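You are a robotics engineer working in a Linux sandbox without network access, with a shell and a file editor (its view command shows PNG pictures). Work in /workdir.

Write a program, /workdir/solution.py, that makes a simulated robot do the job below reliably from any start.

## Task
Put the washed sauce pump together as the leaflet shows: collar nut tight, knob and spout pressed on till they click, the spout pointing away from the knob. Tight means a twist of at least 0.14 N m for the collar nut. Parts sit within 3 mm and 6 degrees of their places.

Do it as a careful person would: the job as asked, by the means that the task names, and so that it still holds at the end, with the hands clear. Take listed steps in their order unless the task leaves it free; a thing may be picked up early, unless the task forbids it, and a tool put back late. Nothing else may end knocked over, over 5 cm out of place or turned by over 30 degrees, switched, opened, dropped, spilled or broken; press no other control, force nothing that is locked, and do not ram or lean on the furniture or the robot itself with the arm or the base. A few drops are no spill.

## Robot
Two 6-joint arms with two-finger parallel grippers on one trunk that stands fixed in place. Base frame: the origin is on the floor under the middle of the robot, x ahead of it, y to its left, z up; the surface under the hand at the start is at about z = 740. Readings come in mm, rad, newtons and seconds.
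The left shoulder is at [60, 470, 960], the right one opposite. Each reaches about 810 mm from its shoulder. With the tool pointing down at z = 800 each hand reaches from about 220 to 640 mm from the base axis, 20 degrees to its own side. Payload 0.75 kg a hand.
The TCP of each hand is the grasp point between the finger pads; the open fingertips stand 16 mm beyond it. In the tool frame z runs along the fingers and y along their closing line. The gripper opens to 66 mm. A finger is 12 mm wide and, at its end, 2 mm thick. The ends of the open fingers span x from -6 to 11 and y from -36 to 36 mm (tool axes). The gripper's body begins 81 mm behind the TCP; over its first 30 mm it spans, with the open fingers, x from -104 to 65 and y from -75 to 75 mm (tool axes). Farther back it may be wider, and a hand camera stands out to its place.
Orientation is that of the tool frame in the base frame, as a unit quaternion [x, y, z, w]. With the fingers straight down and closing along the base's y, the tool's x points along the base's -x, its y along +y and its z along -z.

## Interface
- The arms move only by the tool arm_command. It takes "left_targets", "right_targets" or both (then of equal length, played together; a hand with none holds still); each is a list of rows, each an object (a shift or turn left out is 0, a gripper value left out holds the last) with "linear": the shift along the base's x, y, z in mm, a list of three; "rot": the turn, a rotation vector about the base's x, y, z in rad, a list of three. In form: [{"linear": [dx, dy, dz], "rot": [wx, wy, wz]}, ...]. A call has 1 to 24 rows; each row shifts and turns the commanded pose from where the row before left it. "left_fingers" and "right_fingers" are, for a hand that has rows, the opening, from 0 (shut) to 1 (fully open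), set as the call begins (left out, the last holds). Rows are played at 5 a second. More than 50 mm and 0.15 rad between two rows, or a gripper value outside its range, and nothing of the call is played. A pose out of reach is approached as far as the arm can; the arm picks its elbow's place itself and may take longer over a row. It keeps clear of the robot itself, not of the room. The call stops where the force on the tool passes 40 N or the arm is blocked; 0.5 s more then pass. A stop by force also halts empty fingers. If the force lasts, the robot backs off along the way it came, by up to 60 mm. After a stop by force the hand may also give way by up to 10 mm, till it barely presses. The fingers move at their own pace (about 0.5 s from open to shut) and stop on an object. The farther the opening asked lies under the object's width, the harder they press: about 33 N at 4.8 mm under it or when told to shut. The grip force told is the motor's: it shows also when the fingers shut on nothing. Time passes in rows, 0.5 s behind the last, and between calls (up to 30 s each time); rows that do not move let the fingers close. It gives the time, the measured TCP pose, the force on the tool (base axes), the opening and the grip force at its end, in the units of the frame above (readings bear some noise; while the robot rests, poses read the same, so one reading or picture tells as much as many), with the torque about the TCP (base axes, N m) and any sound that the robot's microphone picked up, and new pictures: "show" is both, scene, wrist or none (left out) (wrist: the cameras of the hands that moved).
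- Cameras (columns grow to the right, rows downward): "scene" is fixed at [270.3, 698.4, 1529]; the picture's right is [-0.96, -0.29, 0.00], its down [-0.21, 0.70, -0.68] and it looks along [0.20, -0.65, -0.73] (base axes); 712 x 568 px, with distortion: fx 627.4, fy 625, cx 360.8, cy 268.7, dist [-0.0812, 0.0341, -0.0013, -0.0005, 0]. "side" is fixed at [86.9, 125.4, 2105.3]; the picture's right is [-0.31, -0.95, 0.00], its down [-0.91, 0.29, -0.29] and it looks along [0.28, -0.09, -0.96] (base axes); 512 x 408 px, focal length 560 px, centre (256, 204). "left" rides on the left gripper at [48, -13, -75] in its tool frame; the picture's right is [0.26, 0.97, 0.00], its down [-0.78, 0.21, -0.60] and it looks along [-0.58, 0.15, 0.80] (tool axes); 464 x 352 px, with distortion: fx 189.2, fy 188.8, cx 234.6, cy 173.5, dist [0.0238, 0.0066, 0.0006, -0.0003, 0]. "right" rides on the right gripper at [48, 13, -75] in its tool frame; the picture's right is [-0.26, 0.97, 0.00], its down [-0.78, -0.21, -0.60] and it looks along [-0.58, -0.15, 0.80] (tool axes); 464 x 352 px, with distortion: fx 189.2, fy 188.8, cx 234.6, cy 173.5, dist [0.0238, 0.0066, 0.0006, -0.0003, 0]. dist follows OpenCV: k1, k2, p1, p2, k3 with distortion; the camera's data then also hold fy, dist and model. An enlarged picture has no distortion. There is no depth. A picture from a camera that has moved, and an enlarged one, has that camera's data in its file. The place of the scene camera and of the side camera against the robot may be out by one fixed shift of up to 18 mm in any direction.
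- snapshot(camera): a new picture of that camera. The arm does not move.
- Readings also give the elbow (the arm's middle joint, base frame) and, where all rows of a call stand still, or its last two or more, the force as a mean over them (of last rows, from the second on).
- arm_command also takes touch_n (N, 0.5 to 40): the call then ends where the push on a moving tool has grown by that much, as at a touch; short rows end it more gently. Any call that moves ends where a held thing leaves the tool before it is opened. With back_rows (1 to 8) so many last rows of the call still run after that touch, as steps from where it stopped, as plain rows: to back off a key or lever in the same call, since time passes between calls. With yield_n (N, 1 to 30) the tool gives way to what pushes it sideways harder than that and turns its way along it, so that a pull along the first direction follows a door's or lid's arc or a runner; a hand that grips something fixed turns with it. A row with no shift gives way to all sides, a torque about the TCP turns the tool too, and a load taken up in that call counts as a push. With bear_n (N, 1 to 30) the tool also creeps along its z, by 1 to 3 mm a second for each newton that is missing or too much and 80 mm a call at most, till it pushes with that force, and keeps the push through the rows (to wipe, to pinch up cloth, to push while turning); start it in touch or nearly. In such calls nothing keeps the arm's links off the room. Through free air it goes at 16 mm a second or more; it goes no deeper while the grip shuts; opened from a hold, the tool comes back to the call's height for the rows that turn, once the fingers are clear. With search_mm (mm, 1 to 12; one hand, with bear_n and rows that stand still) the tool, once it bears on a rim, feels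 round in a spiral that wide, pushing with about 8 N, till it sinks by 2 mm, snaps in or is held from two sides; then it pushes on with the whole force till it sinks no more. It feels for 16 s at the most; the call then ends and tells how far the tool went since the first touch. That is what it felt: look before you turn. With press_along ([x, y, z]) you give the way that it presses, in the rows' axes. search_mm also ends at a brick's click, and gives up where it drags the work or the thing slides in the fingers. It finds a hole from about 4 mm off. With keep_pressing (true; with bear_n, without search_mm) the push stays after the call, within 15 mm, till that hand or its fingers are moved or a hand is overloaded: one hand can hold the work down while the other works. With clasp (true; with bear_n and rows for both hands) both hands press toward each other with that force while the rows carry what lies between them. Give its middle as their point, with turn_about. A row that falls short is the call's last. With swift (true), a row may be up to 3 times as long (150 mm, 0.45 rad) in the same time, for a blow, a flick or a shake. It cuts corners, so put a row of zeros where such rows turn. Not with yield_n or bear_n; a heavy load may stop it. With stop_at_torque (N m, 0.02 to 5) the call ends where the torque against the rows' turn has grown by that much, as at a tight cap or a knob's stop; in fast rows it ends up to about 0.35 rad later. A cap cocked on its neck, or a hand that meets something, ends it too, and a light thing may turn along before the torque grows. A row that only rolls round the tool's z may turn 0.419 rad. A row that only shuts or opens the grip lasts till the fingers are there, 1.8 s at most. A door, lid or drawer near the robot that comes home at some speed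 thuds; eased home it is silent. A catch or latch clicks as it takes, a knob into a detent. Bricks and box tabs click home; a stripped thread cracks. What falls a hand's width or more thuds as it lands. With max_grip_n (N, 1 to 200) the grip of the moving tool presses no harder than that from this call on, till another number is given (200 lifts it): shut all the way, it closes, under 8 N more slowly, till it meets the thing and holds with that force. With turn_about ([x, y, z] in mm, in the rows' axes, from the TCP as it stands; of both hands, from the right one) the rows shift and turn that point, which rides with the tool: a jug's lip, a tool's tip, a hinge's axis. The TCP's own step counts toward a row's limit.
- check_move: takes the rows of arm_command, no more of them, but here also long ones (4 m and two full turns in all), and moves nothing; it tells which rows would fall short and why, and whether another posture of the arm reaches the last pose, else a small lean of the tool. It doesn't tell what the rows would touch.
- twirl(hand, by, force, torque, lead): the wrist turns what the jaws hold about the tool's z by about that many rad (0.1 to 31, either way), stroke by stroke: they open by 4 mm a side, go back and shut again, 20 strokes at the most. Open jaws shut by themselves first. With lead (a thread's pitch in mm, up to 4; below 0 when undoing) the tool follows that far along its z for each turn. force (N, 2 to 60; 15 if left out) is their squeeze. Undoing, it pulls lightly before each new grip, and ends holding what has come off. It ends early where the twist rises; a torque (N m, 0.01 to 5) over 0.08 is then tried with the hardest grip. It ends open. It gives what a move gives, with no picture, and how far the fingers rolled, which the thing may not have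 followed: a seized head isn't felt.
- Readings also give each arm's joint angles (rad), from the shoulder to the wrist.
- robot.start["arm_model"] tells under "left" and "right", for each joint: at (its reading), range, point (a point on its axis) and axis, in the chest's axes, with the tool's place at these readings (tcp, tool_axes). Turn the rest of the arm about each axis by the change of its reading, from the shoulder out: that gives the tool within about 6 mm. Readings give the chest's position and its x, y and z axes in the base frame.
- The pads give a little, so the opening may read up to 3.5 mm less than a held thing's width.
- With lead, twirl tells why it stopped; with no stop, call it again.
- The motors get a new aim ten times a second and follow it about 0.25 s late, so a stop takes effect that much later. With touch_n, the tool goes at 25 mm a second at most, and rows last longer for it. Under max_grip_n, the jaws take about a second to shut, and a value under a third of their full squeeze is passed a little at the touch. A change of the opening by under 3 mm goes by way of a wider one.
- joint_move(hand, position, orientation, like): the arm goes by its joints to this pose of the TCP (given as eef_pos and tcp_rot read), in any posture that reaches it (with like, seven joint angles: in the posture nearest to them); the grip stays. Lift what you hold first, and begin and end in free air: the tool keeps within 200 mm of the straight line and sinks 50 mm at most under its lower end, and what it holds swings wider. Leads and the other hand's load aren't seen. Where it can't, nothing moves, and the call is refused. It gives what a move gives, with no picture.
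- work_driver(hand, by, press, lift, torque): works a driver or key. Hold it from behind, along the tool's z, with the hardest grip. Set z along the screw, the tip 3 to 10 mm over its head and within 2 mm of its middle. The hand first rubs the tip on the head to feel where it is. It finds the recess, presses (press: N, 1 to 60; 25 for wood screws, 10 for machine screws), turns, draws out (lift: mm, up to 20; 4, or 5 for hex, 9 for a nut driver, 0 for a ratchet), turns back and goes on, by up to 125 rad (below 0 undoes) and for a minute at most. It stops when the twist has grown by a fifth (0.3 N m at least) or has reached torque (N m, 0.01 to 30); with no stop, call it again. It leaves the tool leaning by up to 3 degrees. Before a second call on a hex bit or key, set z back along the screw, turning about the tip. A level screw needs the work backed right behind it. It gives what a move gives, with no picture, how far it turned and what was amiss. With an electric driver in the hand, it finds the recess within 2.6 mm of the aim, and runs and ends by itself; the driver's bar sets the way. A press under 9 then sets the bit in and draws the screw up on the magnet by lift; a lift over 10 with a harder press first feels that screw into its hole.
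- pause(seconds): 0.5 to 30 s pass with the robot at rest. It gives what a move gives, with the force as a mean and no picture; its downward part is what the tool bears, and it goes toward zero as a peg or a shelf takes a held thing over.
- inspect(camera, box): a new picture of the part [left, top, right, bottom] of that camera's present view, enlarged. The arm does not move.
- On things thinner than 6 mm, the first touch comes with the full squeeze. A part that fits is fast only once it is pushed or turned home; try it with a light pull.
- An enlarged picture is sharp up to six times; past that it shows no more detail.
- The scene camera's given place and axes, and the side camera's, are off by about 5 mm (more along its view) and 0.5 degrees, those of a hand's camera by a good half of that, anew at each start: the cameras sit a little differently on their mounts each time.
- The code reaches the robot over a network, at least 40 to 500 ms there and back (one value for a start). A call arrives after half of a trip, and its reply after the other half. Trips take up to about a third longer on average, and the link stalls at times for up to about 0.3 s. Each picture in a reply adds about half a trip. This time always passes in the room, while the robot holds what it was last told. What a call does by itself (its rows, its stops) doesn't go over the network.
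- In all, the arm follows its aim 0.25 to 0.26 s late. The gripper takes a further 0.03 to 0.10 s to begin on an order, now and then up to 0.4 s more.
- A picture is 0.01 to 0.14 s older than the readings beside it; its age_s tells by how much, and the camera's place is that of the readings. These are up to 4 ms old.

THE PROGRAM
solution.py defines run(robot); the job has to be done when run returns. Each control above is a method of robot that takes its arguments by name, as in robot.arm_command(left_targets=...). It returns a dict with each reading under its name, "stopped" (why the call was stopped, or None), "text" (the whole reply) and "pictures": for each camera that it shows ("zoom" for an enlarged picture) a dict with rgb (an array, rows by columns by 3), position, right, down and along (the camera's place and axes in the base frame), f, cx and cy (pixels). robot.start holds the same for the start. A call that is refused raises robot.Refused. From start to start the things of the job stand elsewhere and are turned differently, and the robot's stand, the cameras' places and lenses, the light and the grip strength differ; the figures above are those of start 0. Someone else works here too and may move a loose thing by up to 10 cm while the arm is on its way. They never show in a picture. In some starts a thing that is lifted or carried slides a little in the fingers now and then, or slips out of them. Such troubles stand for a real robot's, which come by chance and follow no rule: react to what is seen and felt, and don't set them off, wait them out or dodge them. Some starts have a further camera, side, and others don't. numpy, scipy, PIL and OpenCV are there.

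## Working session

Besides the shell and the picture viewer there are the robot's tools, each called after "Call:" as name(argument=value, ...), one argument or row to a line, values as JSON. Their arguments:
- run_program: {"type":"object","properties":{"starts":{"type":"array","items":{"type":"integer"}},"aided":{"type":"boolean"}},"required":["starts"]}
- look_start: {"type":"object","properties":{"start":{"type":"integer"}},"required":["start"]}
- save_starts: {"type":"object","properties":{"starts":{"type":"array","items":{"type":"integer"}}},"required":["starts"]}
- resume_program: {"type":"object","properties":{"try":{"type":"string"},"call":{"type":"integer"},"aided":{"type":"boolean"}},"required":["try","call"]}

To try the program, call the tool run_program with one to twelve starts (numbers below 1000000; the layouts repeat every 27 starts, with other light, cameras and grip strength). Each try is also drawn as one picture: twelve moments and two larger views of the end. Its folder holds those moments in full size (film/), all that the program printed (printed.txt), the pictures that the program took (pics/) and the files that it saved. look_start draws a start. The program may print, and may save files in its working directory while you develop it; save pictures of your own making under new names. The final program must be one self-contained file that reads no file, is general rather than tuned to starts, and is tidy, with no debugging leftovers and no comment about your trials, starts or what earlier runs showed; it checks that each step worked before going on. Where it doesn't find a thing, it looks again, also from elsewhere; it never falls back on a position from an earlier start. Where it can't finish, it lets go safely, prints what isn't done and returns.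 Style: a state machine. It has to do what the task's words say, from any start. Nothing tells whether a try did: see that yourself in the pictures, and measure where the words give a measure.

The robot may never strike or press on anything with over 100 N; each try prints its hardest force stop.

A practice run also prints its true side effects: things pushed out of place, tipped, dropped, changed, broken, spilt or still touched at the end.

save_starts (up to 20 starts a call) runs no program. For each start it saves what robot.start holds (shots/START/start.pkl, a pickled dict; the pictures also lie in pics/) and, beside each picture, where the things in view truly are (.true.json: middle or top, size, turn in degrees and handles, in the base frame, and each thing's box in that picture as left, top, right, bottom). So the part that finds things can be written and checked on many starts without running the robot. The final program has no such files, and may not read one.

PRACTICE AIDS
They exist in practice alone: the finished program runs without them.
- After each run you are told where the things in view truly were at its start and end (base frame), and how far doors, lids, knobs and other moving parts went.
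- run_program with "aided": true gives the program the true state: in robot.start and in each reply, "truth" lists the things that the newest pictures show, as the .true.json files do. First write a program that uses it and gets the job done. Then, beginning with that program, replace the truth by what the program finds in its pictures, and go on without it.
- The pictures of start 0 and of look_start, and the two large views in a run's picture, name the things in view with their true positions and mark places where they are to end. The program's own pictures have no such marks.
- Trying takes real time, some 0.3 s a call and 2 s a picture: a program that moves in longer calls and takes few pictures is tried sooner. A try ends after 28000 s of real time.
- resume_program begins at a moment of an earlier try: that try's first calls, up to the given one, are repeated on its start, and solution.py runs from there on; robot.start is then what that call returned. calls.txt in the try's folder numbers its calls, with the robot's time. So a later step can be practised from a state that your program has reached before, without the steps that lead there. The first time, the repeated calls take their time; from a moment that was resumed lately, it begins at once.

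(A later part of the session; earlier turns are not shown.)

```bash
cd /workdir && cat src/e_arm.py src/f_parts.py
```

```text
# ---------------------------------------------------------------- one arm

UPPER, CROOK, FORE, HAND = np.hypot(59.55, 300), np.arctan2(59.55, 300), 300.0, 199.75
LOWEST = np.array([-3.054, -1.815, 0.035, -3.054, -1.833, -3.054])
HIGHEST = np.array([3.054, 1.222, 3.107, 3.054, 2.199, 3.054])
STIFFNESS = np.array([100, 220, 220, 55, 110, 25])


def weight_on(q):
    """Roughly the torque that the arm's weight puts on each joint (N m)."""
    (_, _, _, s3, s4, _), (_, _, _, c3, c4, _) = np.sin(q).T, np.cos(q).T
    s, c = np.sin(q.T[1] + q.T[2]), np.cos(q.T[1] + q.T[2])
    elbow = 4 * s + 0.8 * (s * c4 + c * c3 * s4)
    return np.array([0 * s, 6 * np.sin(q.T[1] + CROOK) + elbow, elbow, -0.8 * s * s3 * s4,
                     0.8 * (c * s4 + s * c3 * c4), 0 * s]).T


class Linkage:
    """Where joint readings truly put a hand: the arm's geometry, with errors that are learnt from its camera.

    The errors are a step of the whole arm, an offset and a sag of each joint, and a passing step of the hand.
    """
    PASSING = np.r_[[1.5] * 3, [0.5 * DEG] * 3] ** 2
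    GRAIN = np.r_[[0.4] * 3, [0.08 * DEG] * 3] ** 2

    def __init__(self, side, q):
        self.side, self.shoulder = side, np.array([60, -470 * side, 960.0])
        self.errors = np.zeros(24)
        self.doubt = np.diag(np.r_[np.r_[[30] * 3, np.array([0.5, 0.5, 0.7, 0.7, 0.7, 1, 4, 3, 4]) * DEG,
                                         0, 0.002, 0.002, 0.015, 0.015, 0] ** 2, self.PASSING])
        self.learn(q, self.true_pose(q), inv(inv(self.pose_doubt(q)) + spread(12, 90)))

    def frames(self, q):
        """The frames of the six joints and of the tool, by the book."""
        q, s = np.asarray(q).T, self.side
        links = (shift(self.shoulder) @ about(2, s * q[0]), about(1, q[1]),
                 shift((59.55, 0, 300)) @ about(1, q[2] - np.pi / 2), shift(FORE * X) @ about(0, s * q[3]),
                 about(1, q[4]), about(0, s * q[5]), shift(HAND * X) @ about(1, np.pi / 2))
        return list(itertools.accumulate(links, np.matmul))

    def jacobian(self, q):
        *joints, tool = self.frames(q)
        axes = np.array([T[:3, k] * (1 if k == 1 else self.side) for T, k in zip(joints, (2, 1, 1, 0, 1, 0))])
        return np.c_[np.cross(axes, tool[:3, 3] - np.array(joints)[:, :3, 3]), axes].T

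    def book_joints(self, T):
        """Joint angles for tool poses by the book, always with the wrist bent the same way."""
        wrist = T[..., :3, 3] - HAND * T[..., :3, 2] - self.shoulder
        way, span = np.arctan2(wrist[..., 1], wrist[..., 0]), np.clip(norm(wrist), 20, UPPER + FORE - 1e-3)
        slope = angle(wrist, Z)
        upper = slope - np.arccos((UPPER ** 2 + span ** 2 - FORE ** 2) / (2 * UPPER * span)) - CROOK
        fore = slope + np.arccos((FORE ** 2 + span ** 2 - UPPER ** 2) / (2 * FORE * span))
        M = about(1, np.pi / 2 - fore) @ about(2, -way) @ T
        return np.stack([self.side * way, upper, fore - upper,
                         self.side * np.arctan2(M[..., 1, 2], -M[..., 2, 2]),
                         np.arccos(np.clip(M[..., 0, 2], -1, 1)),
                         self.side * np.arctan2(M[..., 0, 1], -M[..., 0, 0])], -1)

    def offsets(self, q, errors):
        return errors[6:12] + errors[12:18] * weight_on(q)

    def ends(self, errors):
        return shift(errors[:3]) @ turn(errors[3:6], self.shoulder), nudge(np.eye(4), errors[18:])

    def true_pose(self, q, errors=None):
        errors = self.errors if errors is None else errors
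        base, hand = self.ends(errors)
        return base @ self.frames(q + self.offsets(q, errors))[-1] @ hand

    def joints(self, T):
        """The readings at which the hand truly has these poses."""
        base, hand = self.ends(self.errors)
        true = self.book_joints(inv(base) @ T @ inv(hand))
        return true - self.offsets(true - self.offsets(true, self.errors), self.errors)

    def slopes(self, q):
        T = self.true_pose(q)
        return np.array([step_to(T, self.true_pose(q, self.errors + 1e-5 * e)) for e in np.eye(24)]).T / 1e-5

    def pose_doubt(self, q):
        J = self.slopes(q)
        return J @ self.doubt @ J.T

    def learn(self, q, T, doubt):
        """Takes in that the hand was seen at T, which leaves it in so much doubt."""
        J = self.slopes(q)
        before = J @ self.doubt @ J.T
        gain = self.doubt @ J.T @ inv(before)
        for _ in range(4):
            self.errors = self.errors + gain @ step_to(self.true_pose(q), T)
        self.doubt = self.doubt - gain @ (before - doubt) @ gain.T
        self.doubt = (self.doubt + self.doubt.T) / 2

    def forget(self, moved):
        """Lets the passing error fade as the joints move."""
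        kept = np.r_[np.ones(18), np.full(6, np.exp(-moved / 0.6))]
        self.errors, self.doubt = self.errors * kept, self.doubt * np.outer(kept, kept)
        self.doubt[18:, 18:] += np.diag((1 - kept[18:] ** 2) * self.PASSING + (moved > 0) * self.GRAIN)


class Lag:
    """How far a motor must aim past its joint to move it: sag and friction, both learnt as the arm moves."""
    SAG = np.array([0, 2.7, 2.4, 13, 10.5, 0]) / 1000
    DRAG = np.array([[4.5, 4.5, 5.5, 1.2, 1.5, 3.3], [0, 1.05, 0, 0, 0, 0]]) / 1000
    SCATTER = np.array([1.0, 2.6, 5, 3, 4.3, 4]) / 1000

    def __init__(self):
        self.learnt = np.tile([0.0, 1.0], (6, 1))
        self.doubt = np.array([np.diag([s, 0.25]) ** 2 for s in self.SCATTER])

    def terms(self, q, way):
        return np.c_[np.ones(6), way * (self.DRAG[0] + self.DRAG[1] * abs(weight_on(q)))]

    def lead(self, q, way):
        return dot(self.terms(q, way), self.learnt) - self.SAG * weight_on(q)

    def unsettle(self, much):
        self.doubt[:, 0, 0] += much * self.SCATTER ** 2

    def learn(self, q, way, lead, joints):
        terms = self.terms(q, way)
        spread_ = dot(self.doubt, terms[:, None])
        gain = joints[:, None] * spread_ / (dot(spread_, terms) + self.SCATTER ** 2)[:, None]
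        self.learnt += gain * np.clip(lead - self.lead(q, way), -5 * self.SCATTER, 5 * self.SCATTER)[:, None]
        self.doubt -= gain[:, :, None] * spread_[:, None]


class Trouble(Exception):
    """Something didn't go as planned."""


class Arm:
    """Moves one arm by its joints, making up for their friction, and keeps track of its hand."""

    def __init__(self, robot, name):
        self.robot, self.name, self.side = robot, name, 1 if name == "right" else -1
        self.q = np.delete(robot.start[name + "_joint angles"], 2)
        self.links = Linkage(self.side, self.q)
        self.hand, self.clicked = Thing(PALM, margin=3), False
        self.fingers = [Thing(shape, None, self.hand, 1.2) for shape in FINGERS]
        self.read(robot.start)
        self.eye = Thing(None, inv(self.links.frames(self.q)[-1]) @ told_pose(robot.start["pictures"][name]), self.hand)
        self.aim, self.way, self.lag = self.q, np.zeros(6), Lag()
        self.exerts = np.zeros(6)

    def read(self, reply):
        q = np.delete(reply[self.name + "_joint angles"], 2)
        missing = reply[self.name + "_eef_pos"] - self.links.frames(q)[-1][:3, 3]
        q += np.clip(np.linalg.pinv(self.links.jacobian(q)[:3]) @ missing, -5e-4, 5e-4)
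        self.links.forget(norm(q - self.q))
        self.q, self.hand.T = q, self.links.true_pose(q)
        self.force, self.torque = (np.array(reply[self.name + key]) for key in ("_wrist_force", "_ft_torque"))
        self.width, self.reply = reply[self.name + "_gripper_width"], reply
        self.clicked |= any(sound in str(reply.get("heard")) for sound in ("snap", "click"))
        for finger, side in zip(self.fingers, (1, -1)):
            finger.local = shift(side * self.width / 2 * Y)

    def jump(self, q):
        """Lets the robot find its own way to these joint angles, which also tells where it aims."""
        T = self.links.frames(q)[-1]
        self.read(self.robot.joint_move(hand=self.name, position=T[:3, 3].tolist(), like=np.insert(q, 2, 0).tolist(),
                                        orientation=Rotation.from_matrix(T[:3, :3]).as_quat().tolist()))
        self.aim, self.way = q, np.zeros(6)

    def send(self, aims, opening=None, **options):
        """Has the motors aim at these joint angles in turn."""
        poses, rows = self.links.frames(np.vstack([self.aim, *aims]))[-1], []
        for step in map(step_to, poses, poses[1:]):
            n = int(max(norm(step[:3]) / 49, norm(step[3:]) / 0.147)) + 1
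            rows += [{"linear": (step[:3] / n).tolist(), "rot": (step[3:] / n).tolist()}] * n
        if opening is not None:
            options[self.name + "_fingers"] = float(np.clip(opening / 66, 0, 1))
        for first in range(0, len(rows), 24):
            self.read(self.robot.arm_command(**{self.name + "_targets": rows[first:first + 24]}, **options))
            if why := self.reply["stopped"]:
                self.aim = self.q
                if "is now the measured" not in why:
                    self.jump(self.q + self.lag.lead(self.q, 0))
                raise Trouble(f"the {self.name} arm was {why}")
        self.aim = aims[-1]

    def give(self, q):
        """How far the joints give under the force and torque that the hand is to exert."""
        return self.exerts * np.repeat((0.001, 1), 3) @ self.links.jacobian(q) / STIFFNESS

    def follow(self, path, free=True, **options):
        """Takes the joints along a path. In free air, where they come to rest tells how they lag."""
        aims, last, driven, start = [], self.q, np.zeros(6, bool), self.q
        for q in path:
            moves = abs(q - last) > 0.5 * Lag.SCATTER
            self.way, last = np.where(moves, np.sign(q - last), self.way), np.where(moves, q, last)
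            driven |= moves
            aims.append(q + self.lag.lead(q, self.way) + self.give(q))
        self.lag.unsettle(0.05 + min(2 * norm(path[-1] - start), 1))
        self.send(aims, **options)
        if free:
            self.lag.learn(self.q, self.way, self.aim - self.q - self.give(self.q), driven)

    def line(self, goals, pace):
        """The joint path that takes the hand straight to each of these poses, at so many mm a row."""
        poses = [self.hand.T]
        for goal in goals:
            step = step_to(poses[-1], goal)
            n = int(max(norm(step[:3]), 250 * norm(step[3:])) / pace) + 1
            poses += [nudge(poses[-1], share * step) for share in np.arange(1, n + 1) / n]
        return np.unwrap(self.links.joints(np.array(poses)), axis=0)[1:]

    def glide(self, *goals, pace=10, **options):
        self.follow(self.line(goals, pace), **options)

    def settle(self, goal, run_up, across, up):
        """Comes to a pose from one side, a few times over if the hand comes to rest too far from it."""
        for attempt in range(5):
            self.glide(shift(run_up) @ goal, shift(run_up / 2) @ goal, goal)
            miss = step_to(self.hand.T, goal) / (1 + 0.15 * attempt)
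            if norm(miss[:2]) < across and abs(miss[2]) < up:
                break

    def grip(self, opening, force=200):
        self.send([self.aim] * 2, opening, max_grip_n=force)
# ---------------------------------------------------------------- the parts and how they can be held

ALL_ROUND = round_z(24)
EITHER_END = np.vstack([ALL_ROUND, ALL_ROUND @ about(0, np.pi)])
PITCHES = about(1, np.arange(48) * 7.5 * DEG)
EVERY_WAY = (ALL_ROUND[:, None] @ PITCHES).reshape(-1, 4, 4)
SPARE, NEAR, FAR = 9, 22, 60


def barrier(value, easy, limit):
    """A cost that is nothing while the value is easy, 4 at its limit and steep beyond."""
    x = np.square(np.maximum((easy - value) / (easy - limit), 0))
    return x + 3 * x * x * x


def hand_balls(opening):
    """Middles and radii of balls that fill the hand, the more amply the farther they are from the fingertips."""
    balls = np.vstack([(FINGER_BALLS + (0, opening / 2, 0, 0)) * (1, side, 1, 1) for side in (1, -1)] + [PALM_BALLS])
    return balls[:, :3], balls[:, 3] + 0.05 * (16 - balls[:, 2])


def backed(H, mm):
    """Hand poses drawn back along the fingers, and after a while upward too."""
    beyond = max(mm - NEAR, 0)
    return shift(0.6 * beyond * Z) @ H @ shift((0.5 * beyond - mm) * Z)


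def hold(at, width, depth, ways=PITCHES, cost=0.0):
    """Grasps, turned in all these ways, that have a point of a part so deep past the TCP."""
    return [(grasp, width, cost) for grasp in shift(at) @ ways @ shift((-3, 0, -depth))]


class Part(Thing):
    """A loose thing.

    rests: the ways in which it lies on something flat (rotation vectors, degrees); the first few are steady.
    twins: the turns round its middle that leave it as it was. alike: those that leave it looking much the same.
    """

    def __init__(self, name, shape, rests, holds=(), twins=None, alike=(), steady=1, squeeze=200, weight=0,
                 slack=1.0, stir=2.0):
        super().__init__(shape, margin=1.5 if shape.envelope else 0.5)
        self.name, self.squeeze, self.weight, self.steady, self.slack = name, squeeze, weight, steady, slack
        self.stir, self.seated, self.not_at = stir, False, []
        self.twins = round_z(1) if twins is None else shift(shape.middle) @ twins @ shift(-shape.middle)
        self.alike = [turn(way * DEG, shape.middle) for way in alike]
        self.stands = [shift(np.r_[-apply(R, shape.middle)[:2], -apply(R, shape.touch)[:, 2].min()]) @ R
                       for R in map(turn, np.array(rests) * DEG)]
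        self.rests = np.vstack([self.yawed(T, 36 if shape.radius > 30 else 12) for T in self.stands])
        if holds:
            grasps, widths, costs = map(np.array, zip(*holds))
            for width in set(widths):
                middles, radii = hand_balls(width + SPARE)
                for mm in 0, 15:
                    some = (widths == width) & (costs < 8)
                    gaps = shape.distance(apply(backed(grasps[some], mm), middles)) - radii
                    costs[some] += barrier(gaps.min(1), 3.5, 0.5)
            self.grasps, self.widths, self.costs = grasps[costs < 8], widths[costs < 8], costs[costs < 8]

    def yawed(self, stand, n):
        return round_z(1 if len(self.twins) > 1 and abs(stand[2, 2]) > 0.99 else n) @ stand


def make_parts():
    up, lying, over = 0 * X, 90 * X, 180 * X
    across, coarse = about(2, np.array([1, -1]) * np.pi / 2)[:, None] @ PITCHES, EVERY_WAY[::2]
    tabs = [grasp for x in (-74.2, 74.2) for ways in across for grasp in hold((x, 0, 23), 4, 8, ways)]
    tubes = [grasp for x, width in ((BARREL_X, 32), (OUTLET_X, 23)) for z, ways in ((102, EVERY_WAY), (65, coarse), (35, coarse))
             for grasp in hold((x, 0, z), width, 8, ways)]
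    pipes = hold(28 * Z, 24, 10, EVERY_WAY) + hold(8 * Z, 16, 10, coarse, 1) + hold(44 * Z, 12, 11, coarse, 2)
    pipes += hold((30, 0, 60), 12, 11.5, about(1, np.pi / 2) @ coarse, 1)
    rod = hold(72 * Z, 10, 6) + hold(68 * Z, 10, 12, cost=0.5) + hold(30 * Z, 10, 11) + hold(7 * Z, 25, 9)
    rims = hold(8 * Z, 22, 12) + hold(11 * Z, 22, 12, cost=1.5)
    rims += [grasp for roll in about(0, np.array([-16, 16]) * DEG) for grasp in hold(8 * Z, 23, 13, roll @ PITCHES, 4)]
    return [Part("jar", JAR, [up]),
            Part("lid", LID, [up], tabs, alike=[180 * Z], weight=1.5),
            Part("pump body", BODY, [up, 91 * X, -91 * X], tubes, alike=[180 * Z], steady=3, weight=2.5),
            Part("collar nut", NUT, [up, lying, over], hold(16 * Z, 45, 6) + hold(21 * Z, 45, 10, cost=1), ALL_ROUND, [over]),
            Part("knob", KNOB, [up, lying, over], hold(11.5 * Z, 36, 9) + hold(11.5 * Z, 36, 13, cost=1), ALL_ROUND, [over],
                 stir=1),
            Part("spout", SPOUT, [103 * X, -103 * X, 31 * Y], pipes, steady=2),
            Part("plunger", PLUNGER, [up, 96 * X], rod, ALL_ROUND, steady=2),
            Part("spring", SPRING, [up, lying], hold(33 * Z, 24, 8), EITHER_END, np.outer(range(60, 360, 60), Z),
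                 squeeze=20),
            *[Part("ring", RING, [up, lying], rims, EITHER_END, squeeze=24, stir=0.5) for _ in range(2)],
            *[Part("ball", BALL, [up], hold(0 * Z, 14, 10, round_z(1)) + hold(0 * Z, 14, 13, round_z(1), 1.5), EVERY_WAY,
                   squeeze=14, slack=2.0) for _ in range(2)]]
```

```bash
cd /workdir && cat src/g_scene.py src/h_plan.py
```

```text
# ---------------------------------------------------------------- finding things

FLAT = (50, 50, 0.3), (0.3, 0.3, 30)


def board_in(view):
    """The board's pose as one fixed view has it, or None."""
    r, g, b = cv2.blur(view.rgb, (5, 5)).transpose(2, 0, 1).astype(np.float32) + 3
    green = np.float32((g > 1.2 * r) & (g > 1.13 * b))
    board, best = Thing(BOARD), 0.35
    cells = grid(np.arange(-400, 400, 4), np.arange(-700, 700, 4), [0]).reshape(200, 350, 3)
    for T in shift((500, 0, BOARD_TOP)) @ about(2, np.arange(-30, 31, 2) * DEG):
        seen = cv2.remap(green, view.project(apply(T, cells))[0].astype(np.float32), None, cv2.INTER_LINEAR)
        share = cv2.blur(cv2.blur(seen, (155, 71), borderType=cv2.BORDER_CONSTANT), (5, 5))
        if share.max() > best:
            best, board.T = share.max(), T @ shift(cells.reshape(-1, 3)[share.argmax()])
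    if board.T is None:
        return None
    poses = hunt([view], [board], board, scatter(1500, (12, 12, 18), (0, 0, 2)), 3)
    return board.T if best_fit([view], [board], board, poses, spread(15, (0.7, 0.7, 3))) > 0.3 else None


class Scene:
    """What stands on the table, and how to find it. Its frame is the board's mean place in the fixed views."""

    def __init__(self, views):
        told = {view.eye: T for view in views if (T := board_in(view)) is not None}
        if not told:
            raise Trouble("the draining board is not in sight")
        middle = np.mean(list(told.values()), 0)
        self.board = Thing(BOARD, shift(np.r_[middle[:2, 3], BOARD_TOP]) @ about(2, heading(middle[:, 0])))
        for eye, T in told.items():
            eye.T = self.board.T @ inv(T) @ eye.T
        self.leaflet, self.parts = Part("leaflet", LEAFLET, [0 * X]), make_parts()
        self.jar, self.lid, self.body, self.nut, self.knob, self.spout, self.plunger, self.spring = self.parts[:8]
        self.rings, self.balls = self.parts[8:10], self.parts[10:]

    @property
    def things(self):
        return [thing for thing in (self.board, self.leaflet, *self.parts) if thing.local is not None]

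    @property
    def pump(self):
        return [thing for thing in self.things if thing.rides(self.jar)]

    def rattle(self):
        """How freely each part in the pump can move on what it rides on, from the bottom up."""
        parts = sorted(self.pump[1:], key=lambda part: sum(part.rides(other) for other in self.parts))
        return {part: spread((1, 1, 0.1 if part.seated else 1), (2, 2, 1) if part is self.plunger else (0.1, 0.1, 1))
                for part in parts}

    def spots(self):
        """Points all over the table, the board and the jar where a part may lie."""
        spots = apply(self.board.T, grid(np.arange(-225, 280, 3), np.arange(-450, 451, 3), [TABLE - BOARD_TOP]))
        for thing, height in (self.board, 0), (self.jar, JAR_RIM + 3 if self.lid.seated else JAR_FLOOR):
            if thing.local is not None:
                spots[(abs(apply(inv(thing.T), spots)) < thing.shape.high)[:, :2].all(1), 2] = thing.T[2, 3] + height
        return spots

    def gaps(self, points, but=None):
        """How far points are from the table, the robot's trunk and the things."""
        gap = np.minimum(points[..., 2] - TABLE, np.maximum(*(points - TRUNK.high).T[::2]).T)
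        for thing in self.things:
            if thing is not but:
                near = norm(points - thing.middle) < thing.shape.radius + 70
                near &= points[..., 2] < apply(thing.T, thing.shape.touch)[:, 2].max() + 70
                gap[near] = np.minimum(gap[near], thing.distance(points[near]))
        return gap

    def unknown(self, points):
        """How deep (0 to 1) points are in the low space beside the board, where other things may lie."""
        return ramp(abs(apply(inv(self.board.T), points)[..., 1]), 340, 420) * ramp(points[..., 2], 880, 800)

    def drop(self, part, way, most):
        """Slides a part along a way till it rests on something, if that is within so many mm."""
        points = apply(part.T, part.shape.touch)
        under = [t for t in self.things if t is not part and t.middle[2] < part.middle[2] + 12
                 and t.distance(part.middle) < part.shape.radius + most and t in (self.board, self.lid)]
        above, below = -most, most
        while below - above > 0.4:
            t = (above + below) / 2
            moved = points + t * way
            free = min([moved[:, 2].min() - TABLE] + [thing.distance(moved).min() for thing in under]) > -0.3
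            above, below = (t, below) if free else (above, t)
        if -most < above and below < most:
            part.T = shift(above * way) @ part.T
        return -most < above and below < most

    def fit_loose(self, views, part, T, mm=4):
        """Fits a part that lies near this pose, level or leaning on something, and gives the evidence for it."""
        part.T, results = T, []
        views = [view for view in views if view.frames(part.middle)]
        if not views:
            return 0
        scale = max(view.scale(part.middle) for view in views)
        main = max(views, key=lambda view: view.sees(apply(T, part.shape.touch[::10])).sum())
        sight = unit(part.middle - main.eye.T[:3, 3])
        for lean in 7, 0.5:
            if lean < 1:
                up = min((part.T[:3, :3] @ stand[2, :3] for stand in part.stands), key=lambda up: angle(up, Z))
                part.T = turn(swing(up, Z), part.middle) @ part.T
            self.drop(part, sight, 22)
            steps = steps_at(part.T, shift(part.middle), scatter(400, (mm, mm, 0), (lean, lean, 6)))
            part.T, mm = hunt(views, [part], part, steps, max(3, round(scale)), 1)[0], 2
            for depth, reaches in (3, (6, 4)), (0.7, (3, 3)):
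                known = spread_at(part.T, shift(part.middle), (3, 3, depth), (lean, lean, 8))
                fit(views, [part], {part: known}, [round(r * max(1, scale / 2)) for r in reaches], 200)
                free, rests = part.T, self.drop(part, sight, 8)
            aloft = abs(free - part.T)[2, 3] if rests else 0 if part.parent else 8
            part.T = free
            results.append((evidence(views, part)[0] - 0.005 * lean - 0.03 * max(aloft - 2, 0), part.T))
        score, part.T = max(results, key=lambda r: r[0])
        return score - 0.5 * any(t.distance(apply(part.T, part.shape.touch)).min() < -3 or norm(t.middle - part.middle) < 9
                                 for t in self.things[1:] if t is not part)

    def guesses(self, view, part, spots):
        """Likely poses of a part on these spots, level or leaning off an edge of the board."""
        coarse, which = np.unique((spots[:, :2] // 12) @ (1, 1000), return_index=True, return_inverse=True)[1:]
        spots = spots[view.sees(spots[coarse] + 25 * Z)[which] & view.frames(spots)]
        ways = [(part.rests, spots)]
        for out in (X, -X, Y, -Y) * (part.shape is not BALL):
            at = apply(inv(self.board.T), spots)
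            beyond = at @ out - abs(out) @ BOARD.high
            band = spots[(abs(beyond - 8) < 0.6 * part.shape.radius) & (abs(at) < BOARD.high + 30).all(1)]
            lean = turn(self.board.T[:3, :3] @ np.cross(Z, out) * min(17, 800 / part.shape.radius) * DEG)
            ways.append((lean @ part.rests, np.c_[band[:, :2], np.full(len(band), TABLE + 8)]))
        return distinct([f for rests, at in ways if len(at) for f in likely_poses(view, part.shape, rests, at)], 5)

    def fit_closely(self, view, part):
        """Fits a part in a close view, which also tells the ways round that look alike from afar."""
        results = [(self.fit_loose([view], part, part.T, 6), explained([view], part) + 2, part.T)]
        for flip in part.alike:
            results.append((self.fit_loose([view], part, results[0][2] @ flip, 5), explained([view], part), part.T))
        score, _, part.T = max(results, key=lambda r: r[1] + 20 * r[0])
        return score

    def screen(self, views):
        for view in views:
            view.screens = [t for t in view.screens if not isinstance(t, Part) and t is not self.board] + self.things

    def find(self, views, part, near=None, least=0.42):
        """Looks for a part, anywhere or near a point. Gives whether it was found; if not, it has no pose."""
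        part.parent, part.local, results = None, None, [(least, None)]
        spots = self.spots()
        spots = spots if near is None else spots[norm((spots - near)[:, :2]) < 130]
        self.screen(views)
        for rank, poses in enumerate(itertools.zip_longest(*[self.guesses(view, part, spots) for view in views])):
            for T in (T for T in poses if T is not None):
                score = self.fit_loose(views, part, T)
                results.append((score - 0.15 * sum(norm(part.middle - point) < 15 for point in part.not_at), part.T))
            if max(score for score, _ in results) > 0.85 - 0.1 * rank:
                break
        part.local = max(results, key=lambda r: r[0])[1]
        self.screen(views)
        return part.local is not None

    def find_pump(self, views):
        """Looks for the jar, with all that is in it, round where it was. Gives whether it was found."""
        jar, was = self.jar, self.jar.T
        poses = [was] + hunt(views, self.pump, jar, scatter(16000, (125, 125, 0), (0, 0, 45)), 7, 8)
        if best_fit(views, self.pump, jar, poses, spread((20, 20, 2), (1, 1, 15)), (14, 9, 6, 4, 3)) < 0.45:
            jar.T = was
        return jar.T is not was

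    def review(self, views):
        """Makes sure that the loose parts are where they were, and looks for those that aren't."""
        self.screen(views)
        if self.jar.local is not None:
            self.find_pump(views)
        for part in self.parts[1:]:
            if part.local is not None and not part.parent:
                was, (score, shown) = part.T, evidence(views, part)
                part.T = None if shown > 0.5 and score < 0.4 and self.fit_loose(views, part, was, 6) < 0.35 else was
                self.screen(views)
        for part in self.parts:
            if part.local is None:
                self.find(views, part)

    def sits(self, views, part, seat):
        """Whether a part is down on its seat. If not, it has the pose where it was seen, or none."""
        part.local, results = seat, []
        home = part.T
        for handicap, height, mm, degrees, tries in ((0, 0, (1, 1, 0.5), (0.5, 0.5, 2), 300), (0.08, 0, (1, 1, 2.5), 3, 800),
                                                     (0.13, 15, (4, 4, 9), 6, 5000)):
            part.T = shift(height * Z) @ home
            results.append((track(views, [part], part, shift(part.middle), mm, degrees, tries) - handicap, part.local))
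            if results[-1][0] > 0.75:
                break
        share, part.local = max(results, key=lambda r: r[0])
        if share < 0.35:
            part.parent = part.local = None
            return False
        rise = apply(part.local - seat, part.shape.touch)[:, 2]
        if abs(rise.mean()) > 3 or abs(rise).max() > 5:
            return False
        part.local = shift(np.r_[part.local[:2, 3], seat[2, 3]]) @ about(2, heading(part.local[:, 0]))
        return True

    def lies_inside(self, view, part, mouth):
        """Whether a view down a tube shows a ball in it, or shows that the spring has left its mouth free."""
        if part.shape is BALL:
            inside = view.colour_at("red", mouth + grid(*[np.arange(-8, 8.1, 0.5)] * 2, [0])).mean() > 0.05
        else:
            inside = support([view], [self.body]) > 0.4
        if not inside:
            part.parent = part.local = None
        return inside

    def find_leaflet(self, views):
        self.leaflet.T = self.board.T @ shift((270, 0, TABLE - BOARD_TOP))
        poses = hunt(views, [self.leaflet], self.leaflet, scatter(12000, (130, 200, 0), (0, 0, 30)), 10, 8)
        if best_fit(views, [self.leaflet], self.leaflet, poses, spread(*FLAT), (20, 12, 7, 4)) < 0.4:
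            self.leaflet.local = None
# ---------------------------------------------------------------- choosing hands, grasps and ways

HOPELESS, REGRASP = 150, 3.5
Pick = collections.namedtuple("Pick", "cost arm twin grasp width")


def strain(q):
    """The cost of a posture: a straight elbow, a straight or folded wrist, a joint near its end."""
    room = np.minimum(q - LOWEST, HIGHEST - q) / (0.4, 0.1, 0.5, 0.4, 0.1, 0.4)
    cost = (barrier(q[..., 2], 1.0, 0.5) + barrier(q[..., 4], 0.5, 0.22) + barrier(q[..., 4], 1.55, 1.9)
            + barrier(room.min(-1), 1, 0.3))
    return cost + (cost / 5) ** 5


def pitch(H):
    """How far the fingers lean from straight down; above 0, the hand's camera is underneath."""
    return np.arctan2(-H[..., 2, 0], -H[..., 2, 2])


def tightness(gaps):
    return barrier(gaps.min(-1), 6, 0.5) + 0.02 * (ramp(gaps, 20, 0) ** 2).sum(-1)


def crowding(scene, part, H, opening):
    """The cost of what the open hand comes near on its way to these poses, and of what blocks its camera."""
    middles, radii = hand_balls(opening)
    points = np.concatenate([apply(backed(H, mm), middles) for mm in (0, NEAR, FAR)], 1)
    sight = apply(backed(H, NEAR), np.linspace((48, 0, -75), (6, 0, NEAR), 16))
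    return (tightness(scene.gaps(points, part) - np.tile(radii, 3)) + 0.04 * scene.unknown(points).sum(1)
            + 2 * ramp(scene.gaps(sight, part).min(1), 8, 3))


def best_opening(scene, part, H, width):
    """How far to open the fingers round a part: wide, unless there is little room."""
    return width + min((SPARE, 12, 16), key=lambda spare: crowding(scene, part, H[None], width + spare)[0] - spare / 4)


def hold_costs(scene, part, T, rise, arms, grasps, widths, rough=False):
    """For each arm, grasp and twin, the cost of taking or leaving the part at T. Roughly, only the board is near."""
    H = T @ part.twins @ grasps[:, None]
    cost, low = np.full((len(arms), *H.shape[:2]), np.inf), np.full(H.shape[:2], np.inf)
    for width in set(widths):
        (middles, radii), some = hand_balls(width + SPARE), (H[..., 2, 2] < 0.2) & (widths == width)[:, None]
        heights = H[some][:, 2, :3] @ middles.T + H[some][:, 2, 3:] - radii
        low[some] = barrier(heights.min(1) - (BOARD_TOP if rough else TABLE - 6), 6, 0.5)
    fits = low < HOPELESS
    for arm, own in zip(arms, cost):
        q = np.array([arm.links.joints(P) for P in (H[fits], backed(H[fits], FAR), shift(rise * Z) @ H[fits])])
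        own[fits] = strain(q).max(0) + barrier(np.ptp(q, axis=0).max(-1), 0.6, 1.3) + 1 + H[fits][:, 2, 2]
        own[fits] += part.weight * ramp(abs(q[0, :, 5]), 1.5, 2.6)
    for width in set(widths) if not rough else ():
        some = (cost.min(0) < HOPELESS) & (widths == width)[:, None]
        low[some] = crowding(scene, part, H[some], width + SPARE)
    lever = dot(np.cross(apply(T, part.shape.middle) - H[..., :3, 3], Z), H[..., :3, 1])
    return cost + low + (lever * part.weight / 60) ** 2


def best_stroke(scene, arms, nut, T):
    """The arm, its first grasp and the angle for the easiest long stroke that turns a nut at T clockwise."""
    cost, strokes = hold_costs(scene, nut, T, 10, arms, nut.grasps, nut.widths), []
    q = np.array([arm.links.joints((T @ nut.twins @ nut.grasps[:, None]).reshape(-1, 4, 4)) for arm in arms])
    q = q.reshape(*cost.shape, 6)
    cost = cost + barrier(abs(q - np.roll(q, 1, 2)).max(-1), 0.5, 0.9)
    for n in range(2, 10):
        total = np.max([np.roll(cost, k, 2) for k in range(n + 1)], 0) + 16 / n
        a, k, j = np.unravel_index(total.argmin(), total.shape)
        strokes.append((total.min(), arms[a], nut.twins[j] @ nut.grasps[k], n * 15 * DEG))
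    return min(strokes, key=lambda stroke: stroke[0])[1:]


def vantage(scene, arm, eye, target):
    """The cost and the easiest pose of the hand, near its present one, with its camera at eye and the target in view."""
    H = shift(eye) @ EVERY_WAY @ shift(-arm.eye.local[:3, 3])
    x, y, z = (unit(target - eye) @ H[:, :3, :3]).T
    H = H[(abs(np.arctan2(x, z) + 22 * DEG) < 20 * DEG) & (abs(y + 0.1 * arm.side) < 0.17)]
    q, (middles, radii) = arm.links.joints(H), hand_balls(arm.width)
    cost = strain(q) + barrier((scene.gaps(apply(H, middles)) - radii).min(1), 15, 5) + norm(q - arm.q)
    return cost.min(), H[cost.argmin()]


def lookout(scene, arm, worker, target):
    """The best pose for a hand to watch from the side what the other one does at a target."""
    own, posts = worker.eye.T[:3, 3] - target, []
    points = apply(worker.held.T, thinned(worker.held.shape.touch, 60)) - 20 * Z if worker.held else target[None]
    for way in about(2, heading(arm.links.shoulder - target) + np.arange(-45, 46, 15) * DEG)[:, :3, 0]:
        eye = target + 280 * way + 70 * Z
        cost, H = vantage(scene, arm, eye, target)
        hidden = np.any([part.shape.hides(apply(inv(part.T), points), apply(inv(part.T), eye), 1)
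                         for part in (worker.hand, *worker.fingers)], 0).mean()
        gap = worker.gaps(apply(H, hand_balls(66)[0])).min()
        posts.append((cost + 6 * hidden + 6 * (way @ unit(own)) ** 2 + barrier(gap, 110, 60), H))
    return min(posts, key=lambda post: post[0])[1]


class Place:
    """Where a part can be let go, or so many mm of play short of it, turned so on its base.

    It gets there by stages, each of them a thing, a point on it, and the part's height above that point.
    In some places it has to be pressed home.
    """

    def __init__(self, base, stages, turned=pose(), play=6.5, pressed=False):
        self.base, self.stages, self.turned, self.play, self.pressed = base, stages, turned, play, pressed

    def point(self, stage):
        return apply(self.stages[stage][0].T, self.stages[stage][1])

    def pose(self, stage):
        return pose(self.base.T[:3, :3], self.point(stage) + self.stages[stage][2] * Z) @ self.turned


def free_places(scene, arms, part):
    """Places on the board with room round them, as near to both arms as may be."""
    spots = grid(np.arange(-90, 91, 15), np.arange(-255, 256, 15), [0])
    points = apply(scene.board.T, spots)
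    around = points[:, None] + np.vstack([r * ALL_ROUND[:, :3, 0] for r in np.linspace(0, part.shape.radius + 45, 9)])
    taken = (scene.gaps(around + 7 * Z, part) < 6) @ np.repeat(np.linspace(1, 0.1, 9), 24)
    far = np.max([norm(points - arm.links.shoulder) for arm in arms], 0)
    chosen = []
    for spot in spots[np.argsort(taken + far / 25)]:
        if len(chosen) < 6 and all(norm(spot - other) > 55 for other in chosen):
            chosen.append(spot)
    places = [Place(scene.board, [(scene.board, spot, 12), (scene.board, spot, 0)], turned)
              for spot in chosen for stand in part.stands[:part.steady] for turned in part.yawed(stand, 8)]
    body = np.vstack([part.shape.touch, thinned(part.shape.skin, 900)])
    return [place for place in places if scene.gaps(apply(place.pose(-1), body) + 3 * Z, part).min() > 2]


class Route:
    """The cheapest way for a part to its goal: in one go, or set down and taken anew on the way."""

    def __init__(self, scene, arms, part, goal, perches):
        self.scene, self.arms, self.part, self.goal = scene, arms, part, goal
        self.costs = {goal: self.costs_at(goal)}
        start = hold_costs(scene, part, part.T, 45, arms, part.grasps, part.widths).min(-1)
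        self.solve()
        if (start + self.onward).min() > REGRASP + 3:
            rough = free_places(scene, arms, part) + perches
            self.costs.update({place: self.costs_at(place, True) for place in rough})
            for _ in range(25):
                self.solve()
                doubtful = set(self.stops(start)) & set(rough)
                if not doubtful:
                    break
                for place in doubtful:
                    self.costs[place] = self.costs_at(place)
                    rough.remove(place)
            self.rest.update({place: self.rest[place] + 2 for place in rough})

    def costs_at(self, place, rough=False):
        return self.place_costs(place, self.arms, self.part.grasps, self.part.widths, rough).min(-1) + 0.7 * rough

    def place_costs(self, place, arms, grasps, widths, rough=False):
        T = place.pose(-1)
        cost = hold_costs(self.scene, self.part, T, (place.pose(0) - T)[2, 3] + 25, arms, grasps, widths, rough)
        if place.pressed:
            cost += (norm(apply(grasps, 10 * Z[None])[..., :2]) / 6) ** 2
        if place.base is not self.scene.board:
            H = place.pose(0) @ self.part.twins @ grasps[:, None]
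            x, z = (dot(place.point(0) - H[..., :3, 3], H[..., :3, axis]) for axis in (0, 2))
            liked = -25 if self.part.shape is BALL else 30
            cost += 2 * ramp((x - 48) / (z + 75), -0.15, 0.1) + np.minimum((pitch(H) / DEG - liked) ** 2 / 1600, 1.2)
        return cost

    def solve(self):
        """Works out what is left to pay from each place on, and from each grasp on."""
        self.onward = self.costs[self.goal] + self.part.costs
        for _ in range(3):
            self.rest = {place: REGRASP + (cost + self.onward).min() for place, cost in self.costs.items()} | {self.goal: 0}
            self.onward = np.min([cost + self.rest[place] for place, cost in self.costs.items()], 0) + self.part.costs

    def stops(self, cost):
        """The places on the cheapest way on from a pick with these costs."""
        places = []
        while self.goal not in places and len(places) < 4:
            best = (cost + self.onward).argmin()
            places.append(min(self.costs, key=lambda place: self.costs[place].flat[best] + self.rest[place]))
            cost = self.costs[places[-1]]
        return places

    def first(self, near=None):
        """The next pick. An arm that is near already goes first, turned as it is."""
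        part = self.part
        cost = hold_costs(self.scene, part, part.T, 45, self.arms, part.grasps, part.widths) + self.onward[..., None]
        if near:
            H = part.T @ part.twins @ part.grasps[:, None]
            turned = np.arccos(np.clip(((H * near.hand.T)[..., :3, :3].sum((-1, -2)) - 1) / 2, -1, 1))
            cost += (2 + 0.2 * cost.min()) * np.array([ramp(turned + (arm is not near), 0, 0.6) for arm in self.arms])
        a, k, j = np.unravel_index(cost.argmin(), cost.shape)
        return Pick(cost.min(), self.arms[a], part.twins[j], part.grasps[k], part.widths[k])

    def next_place(self, arm, aside=False):
        """The place and the twin for the part as this arm now holds it: on its way, or else aside on the board."""
        grasp, width = inv(self.part.local)[None], np.array([arm.width])
        costs = {place: rest + self.place_costs(place, [arm], grasp, width)[0, 0] + aside * HOPELESS
                 for place, rest in self.rest.items()}
        if min(cost.min() for cost in costs.values()) > 25:
            costs.update({place: 15 + self.place_costs(place, [arm], grasp, width)[0, 0]
                          for place in free_places(self.scene, self.arms, self.part)})
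        place = min(costs, key=lambda place: costs[place].min())
        if costs[place].min() > 10 * HOPELESS:
            raise Trouble(f"the {self.part.name} can't be put anywhere as it is held")
        return place, self.part.twins[costs[place].argmin()]


def way_between(scene, arm, goal):
    """A joint path to a posture that keeps the hand, and what it holds, well above everything."""
    middles, radii = hand_balls(arm.width)
    if arm.held:
        middles = np.vstack([middles, apply(arm.held.local, thinned(arm.held.shape.touch, 60))])
        radii = np.r_[radii, np.full(len(middles) - len(radii), 5)]
    up, ways = np.array([0, -1, 0.15, 0, 0, 0]), []
    for first, last in itertools.product((0, 0.12, 0.28, 0.5), repeat=2):
        corners = [arm.q, arm.q + first * up, goal + last * up, goal]
        path = [np.linspace(a, b, int(norm((b - a) * (14, 14, 10, 7, 7, 7)) + 0.99) + 1)[1:]
                for a, b in zip(corners, corners[1:])]
        path = np.clip(np.vstack([*path, goal]), LOWEST, HIGHEST)
        points = apply(arm.links.true_pose(np.vstack([path, (path[1:] + path[:-1]) / 2])), middles)
        risk = barrier((scene.gaps(points, arm.held) - radii).min(1), 40, 8) + scene.unknown(points).max(1)
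        ways.append((first + last + risk.sum(), path))
    return min(ways, key=lambda way: way[0])[1]
```

```bash
cd /workdir && cat src/i_hand.py
```

```text
# ---------------------------------------------------------------- what an arm does by sight

AROUND = np.r_[np.eye(3), -np.eye(3)]


class Worker(Arm):
    """An arm that looks through the camera on its hand."""

    def __init__(self, robot, name, eye):
        super().__init__(robot, name)
        self.camera, self.scene, self.held, self.held_width = Camera(robot, name, self.eye), None, None, 0
        self.mate = self.post = None
        homes = [np.array([a, -0.9, 2.25, 0, 1.5, 0]) for a in (0.5, 0, -0.6, -1.2)]
        self.home, self.parked, self.knows_fingers = min(homes, key=lambda q: self.hides(q, eye)), False, False

    def hides(self, q, eye):
        """The share of the table that the arm hides from an eye."""
        shoulder, elbow, wrist, tool = (self.links.frames(q)[i][:3, 3] - eye for i in (1, 2, 3, 6))
        line = np.vstack([np.linspace(a, b, 7) for a, b in ((shoulder, elbow), (elbow, wrist), (wrist, tool))])
        ways = unit(grid(np.linspace(280, 710, 10), np.linspace(-420, 400, 16), [BOARD_TOP]) - eye)
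        return (norm(np.cross(ways[:, None], line)) < [48] * 16 + [75, 85, 70, 45, 30]).any(1).mean()

    def gaps(self, points):
        """How far points are from this hand and its forearm."""
        elbow, wrist = (T[:3, 3] for T in self.links.frames(self.q)[2:4])
        forearm = norm(points[:, None] - np.linspace(elbow, wrist, 8)).min(1) - 45
        return np.min([forearm] + [part.distance(points) for part in (self.hand, *self.fingers)], 0)

    def park(self):
        self.post = None
        if not self.parked:
            if self.scene:
                self.follow(way_between(self.scene, self, self.home))
            self.jump(self.home)
        self.parked = True

    def travel(self, H, opening=None):
        """Takes the hand to a pose and sees where it is; first to a place above, while that is in much doubt."""
        self.parked, self.post, q = False, None, self.links.joints(H)
        if np.trace(self.links.pose_doubt(q)[:3, :3]) > 12 ** 2:
            self.follow(way_between(self.scene, self, q + (0, -0.3, 0.2, 0, 0.1, 0)), opening=opening)
            self.orient()
        self.follow(way_between(self.scene, self, self.links.joints(H)), opening=opening)
        return self.orient()

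    @property
    def screens(self):
        return self.fingers + self.scene.things + ([] if self.mate.parked else [self.mate.hand, *self.mate.fingers])

    def look_at(self, *things, points=(), border=12):
        points = np.vstack([apply(t.T, t.shape.touch) for t in things] + list(points))
        return (self.post or self.camera).close_up((points[:, None] + border * AROUND).reshape(-1, 3), self.screens)

    def find_fingers(self, view):
        """Learns how the camera sits on the hand."""
        poses = hunt([view], self.fingers, self.eye, scatter(1500, 7, 0), 2)
        self.knows_fingers = best_fit([view], self.fingers, self.eye, poses, spread(3, 0.3), (5, 4, 3, 3)) > 0.5

    def orient(self):
        """Takes a wide picture and learns from it where the hand is."""
        view, board = self.camera.whole(self.screens), self.scene.board
        if not self.knows_fingers and not self.held:
            self.find_fingers(view)
        marks = [thing for thing in self.scene.things if thing not in (self.held, self.mate.held)]
        doubt, expected = self.links.pose_doubt(self.q), self.hand.T
        mm, degrees = np.sqrt(np.diag(doubt)).reshape(2, 3) / [[1], [DEG]]
        tries, cell = (8000, 6) if norm(degrees) > 3 else (1200, 3)
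        steps = scatter(tries, np.minimum(2 * mm, 8), 2.7 * degrees)
        poses = [expected] + hunt([view], marks, self.hand, steps, cell, cell - 1)
        if best_fit([view], marks, self.hand, poses, inv(doubt), (2 * cell, cell + 1, 4, 3)) < 0.3:
            self.hand.T = expected
            return view
        loose = {thing: thing.T for thing in marks if thing is not board and not thing.parent}
        free = {self.hand: inv(doubt), **{thing: spread((2.5, 2.5, 1), (1, 1, 1.5)) for thing in loose}}
        left = fit([view], marks, free, (5, 4, 3, 3), 250)[:6, :6]
        self.links.learn(self.q, self.hand.T, left)
        for thing, T in loose.items():
            thing.T = T
        return view

    @property
    def holds(self):
        return self.held is not None and self.width > 0.3 * self.held_width

    @property
    def pads(self):
        return self.hand.T @ shift((3, 0, 9))

    def see_held(self, view, much=1.0):
        """Fits the held part, which may have slid and turned between the fingers."""
        part, share = self.held, 1

        def follow(mm, degrees, tries=500):
            return track([view], [part], part, self.pads, mm, degrees, tries), part.T

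        if view.plain(part)[0] is view:
            share, T = follow(np.array([2, 0.6, 2]) * much, np.array([1.5, 5, 1.5]) * much)
        if share < 0.68:
            follow((6, 0.3, 6), (0.7, 22, 0.7), 8000)
            share, part.T = max((share + 0.06, T), follow((1.5, 0.6, 1.5), 2.5, 1000), key=lambda r: r[0])
        if share < 0.35 or not self.holds:
            raise Trouble(f"the {part.name} is not in the fingers as it should be")

    def see_pump(self, view, much=1.0):
        """Fits the jar with all that is in it, or else a watching eye to it. Gives False if it isn't where it was."""
        jar, pump = self.scene.jar, self.scene.pump
        if sum(elbow_room(line.pixels()[0]) @ line.border for line in outlines([view], pump, 250)) < 15:
            return True
        mover = view.eye if view.eye.rides(jar) else jar
        was, top, results = mover.T, jar.T @ shift(JAR_RIM * Z), []
        level = turn(np.clip(swing(jar.T[:3, 2], Z), -0.005, 0.005) * (mover is jar), top[:3, 3])
        for wide in 1, 3:
            mover.T = level @ was
            mm, degrees = np.array([(2.5 * wide, 2.5 * wide, 1.5 * wide), (0.4, 0.4, 1.5 * wide)]) * much
            results.append((track([view], pump, mover, top, mm, degrees, 500 * wide ** 2) - 0.03 * wide, mover.T))
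            if results[-1][0] > 0.57:
                break
        share, mover.T = max(results, key=lambda r: r[0])
        if share < 0.37:
            mover.T = was
            return False
        fit([view], pump, {mover: spread_at(mover.T, top, 1, 0.2), **self.scene.rattle()}, (5, 4, 3, 3), 300)
        return True

    def watch(self, target):
        """Takes up a post beside the pump. From there on, the camera's place is reckoned from the pump."""
        if not self.post:
            view = self.travel(lookout(self.scene, self, self.mate, target), 66)
            if not self.see_pump(view) and not self.scene.find_pump([view]):
                raise Trouble("the pump is not where it was")
            self.post = Camera(self.robot, self.name, Thing(None, inv(self.scene.jar.T) @ self.eye.T, self.scene.jar))
            self.view_of_pump(*self.scene.pump)

    def view_of_pump(self, *things, **window):
        """A close view of some of the pump, which is fitted to it."""
        view = self.look_at(*things, **window)
        if not self.see_pump(view, 0.6):
            self.post = None
            raise Trouble("the pump is not where it was")
        return view

    def gauge(self, thing, point, doubt):
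        """Sees from both hands where the held part is against a point of the pump."""
        part, jar, things = self.held, self.scene.jar, self.scene.pump + [self.held]
        frame, near = shift(apply(thing.T, point)), apply(thing.T, point + 35 * AROUND)
        views = [self.look_at(part, points=near), self.mate.view_of_pump(part, points=near, border=8)]
        self.see_held(views[0], 0.4)
        track(views, things, jar, frame, doubt, np.array([0.15, 0.15, 0.4]) * doubt, int(700 * doubt))
        free = {jar: spread_at(jar.T, frame, 1.5, (0.3, 0.3, 1)), views[1].eye: spread_at(views[1].eye.T, frame, 0.5, 0.1),
                part: spread_at(part.T, self.pads, (1.5, 0.7, 1.5), (1.5, 4, 1.5)), **self.scene.rattle()}
        fit(views, things, free, (7, 5, 4, 3), 300)

    def grab(self, part, pick):
        """Goes in from nearby, shuts the fingers on the part and lifts it."""
        grasp = pick.twin @ pick.grasp
        back = -8 * (part.T @ grasp)[:3, 2]
        self.settle(backed(part.T @ grasp, NEAR), back, 2.5, 3.5)
        frame = shift(apply(part.T @ grasp, 8 * Z))
        if track([self.look_at(part)], [part], part, frame, 1.5, 1) < 0.35:
            raise Trouble(f"the {part.name} is no longer in front of the hand")
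        self.settle(part.T @ grasp, back, 1.6, 1.6)
        self.grip(0, part.squeeze)
        if not max(pick.width - 6, 0.5) < self.width < pick.width + 4:
            raise Trouble(f"the fingers shut to {self.width:.0f} mm on the {part.name}")
        off = step_to(pose(), inv(self.hand.T) @ part.T @ grasp) * (1, 0, 1, 0, 1, 0 if part.shape is LID else 1)
        part.parent, part.local = self.hand, nudge(pose(), off) @ inv(pick.grasp if part.shape is BALL else grasp)
        self.held, self.held_width, self.exerts = part, self.width, np.r_[part.weight * Z, 0, 0, 0]
        self.glide(shift(45 * Z) @ self.hand.T)
        self.see_held(self.look_at(part))

    def line_up(self, place, stage, twin):
        """Brings the held part over its place by sight."""
        part = self.held
        for attempt in range(7):
            self.settle(place.pose(stage) @ twin @ inv(part.local), 8 * Z, 0.9 * part.slack, 2.5)
            self.gauge(*place.stages[stage][:2], 1.2)
            miss = step_to(part.T @ inv(twin), place.pose(stage))
            if norm(miss[:2]) < part.slack + 0.15 * attempt and norm(miss[3:]) < (2 + 0.4 * attempt) * DEG:
                return
            if norm(miss[3:]) > 12 * DEG:
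                break
        raise Trouble(f"the {part.name} can't be lined up")

    def lower(self, place, twin):
        """Takes the held part down to where it is let go, with a little stirring so that it slips over rims."""
        part, self.clicked = self.held, False
        goal = place.pose(-1) @ twin @ inv(part.local)
        rim = (place.pose(-2) - place.pose(-1))[2, 3] - 6
        for radius in (part.stir, 4) if rim > 8 else ():
            self.glide(*[shift(r * radius * ALL_ROUND[4 * k % 24, :3, 0] + (rim - min(2 + 0.8 * k, 8)) * Z) @ goal
                         for k, r in enumerate([0, 0.3, 0.6] + [1] * 7 + [0.5, 0])], pace=6, free=False)
            if (self.hand.T - goal)[2, 3] < rim - 3:
                break
            if radius == 4:
                raise Trouble(f"the {part.name} doesn't go in")
        self.exerts = np.zeros(6)
        self.glide(goal, pace=4, free=False)
        if (self.hand.T - goal)[2, 3] > place.play:
            raise Trouble(f"the {part.name} doesn't go down")

    def press(self):
        """Presses the held part down ever harder till it clicks. The fingers may be in the way: then they hold higher."""

        def push(force):
            self.exerts[2] = -force
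            self.glide(shift((self.hand.T - H)[2, 3] * Z) @ H, free=False)

        for most in 24, 36, 45:
            H = self.hand.T
            with contextlib.suppress(Trouble):
                while not self.clicked and -self.exerts[2] < most and norm(self.force) < 34:
                    push(4 - self.exerts[2])
            push(-self.exerts[2] / 3)
            push(0)
            if self.clicked:
                return
            T = self.held.T
            self.grip(self.width + 8)
            self.settle(shift(2.5 * Z) @ H, 6 * Z, 1.5, 1)
            self.grip(0)
            self.held.T = T
        raise Trouble(f"the {self.held.name} doesn't click")

    def swing(self, axis, grasp, first, last, **options):
        """Takes the hand round the z axis of a pose, from one angle to another."""
        angles = np.linspace(first, last, int(abs(last - first) / 0.13) + 2)[1:]
        self.glide(*(axis @ about(2, angles) @ grasp), pace=45, **options)

    def let_go(self, base=None):
        part, self.held, self.exerts = self.held, None, np.zeros(6)
        self.grip(best_opening(self.scene, part, self.hand.T, self.width + 1.5))
        if part:
            part.attach(base)

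    def back_off(self):
        self.glide(backed(self.hand.T, NEAR), backed(self.hand.T, FAR), pace=15)

    def look_into(self, mouth):
        """A close view from above of the mouth of a tube."""
        if norm((self.eye.T[:3, 3] - mouth)[:2]) > 15:
            self.see_pump(self.travel(vantage(self.scene, self, mouth + 130 * Z, mouth)[1], 40))
        view = self.look_at(points=[mouth], border=45)
        self.see_pump(view, 0.6)
        return view
```

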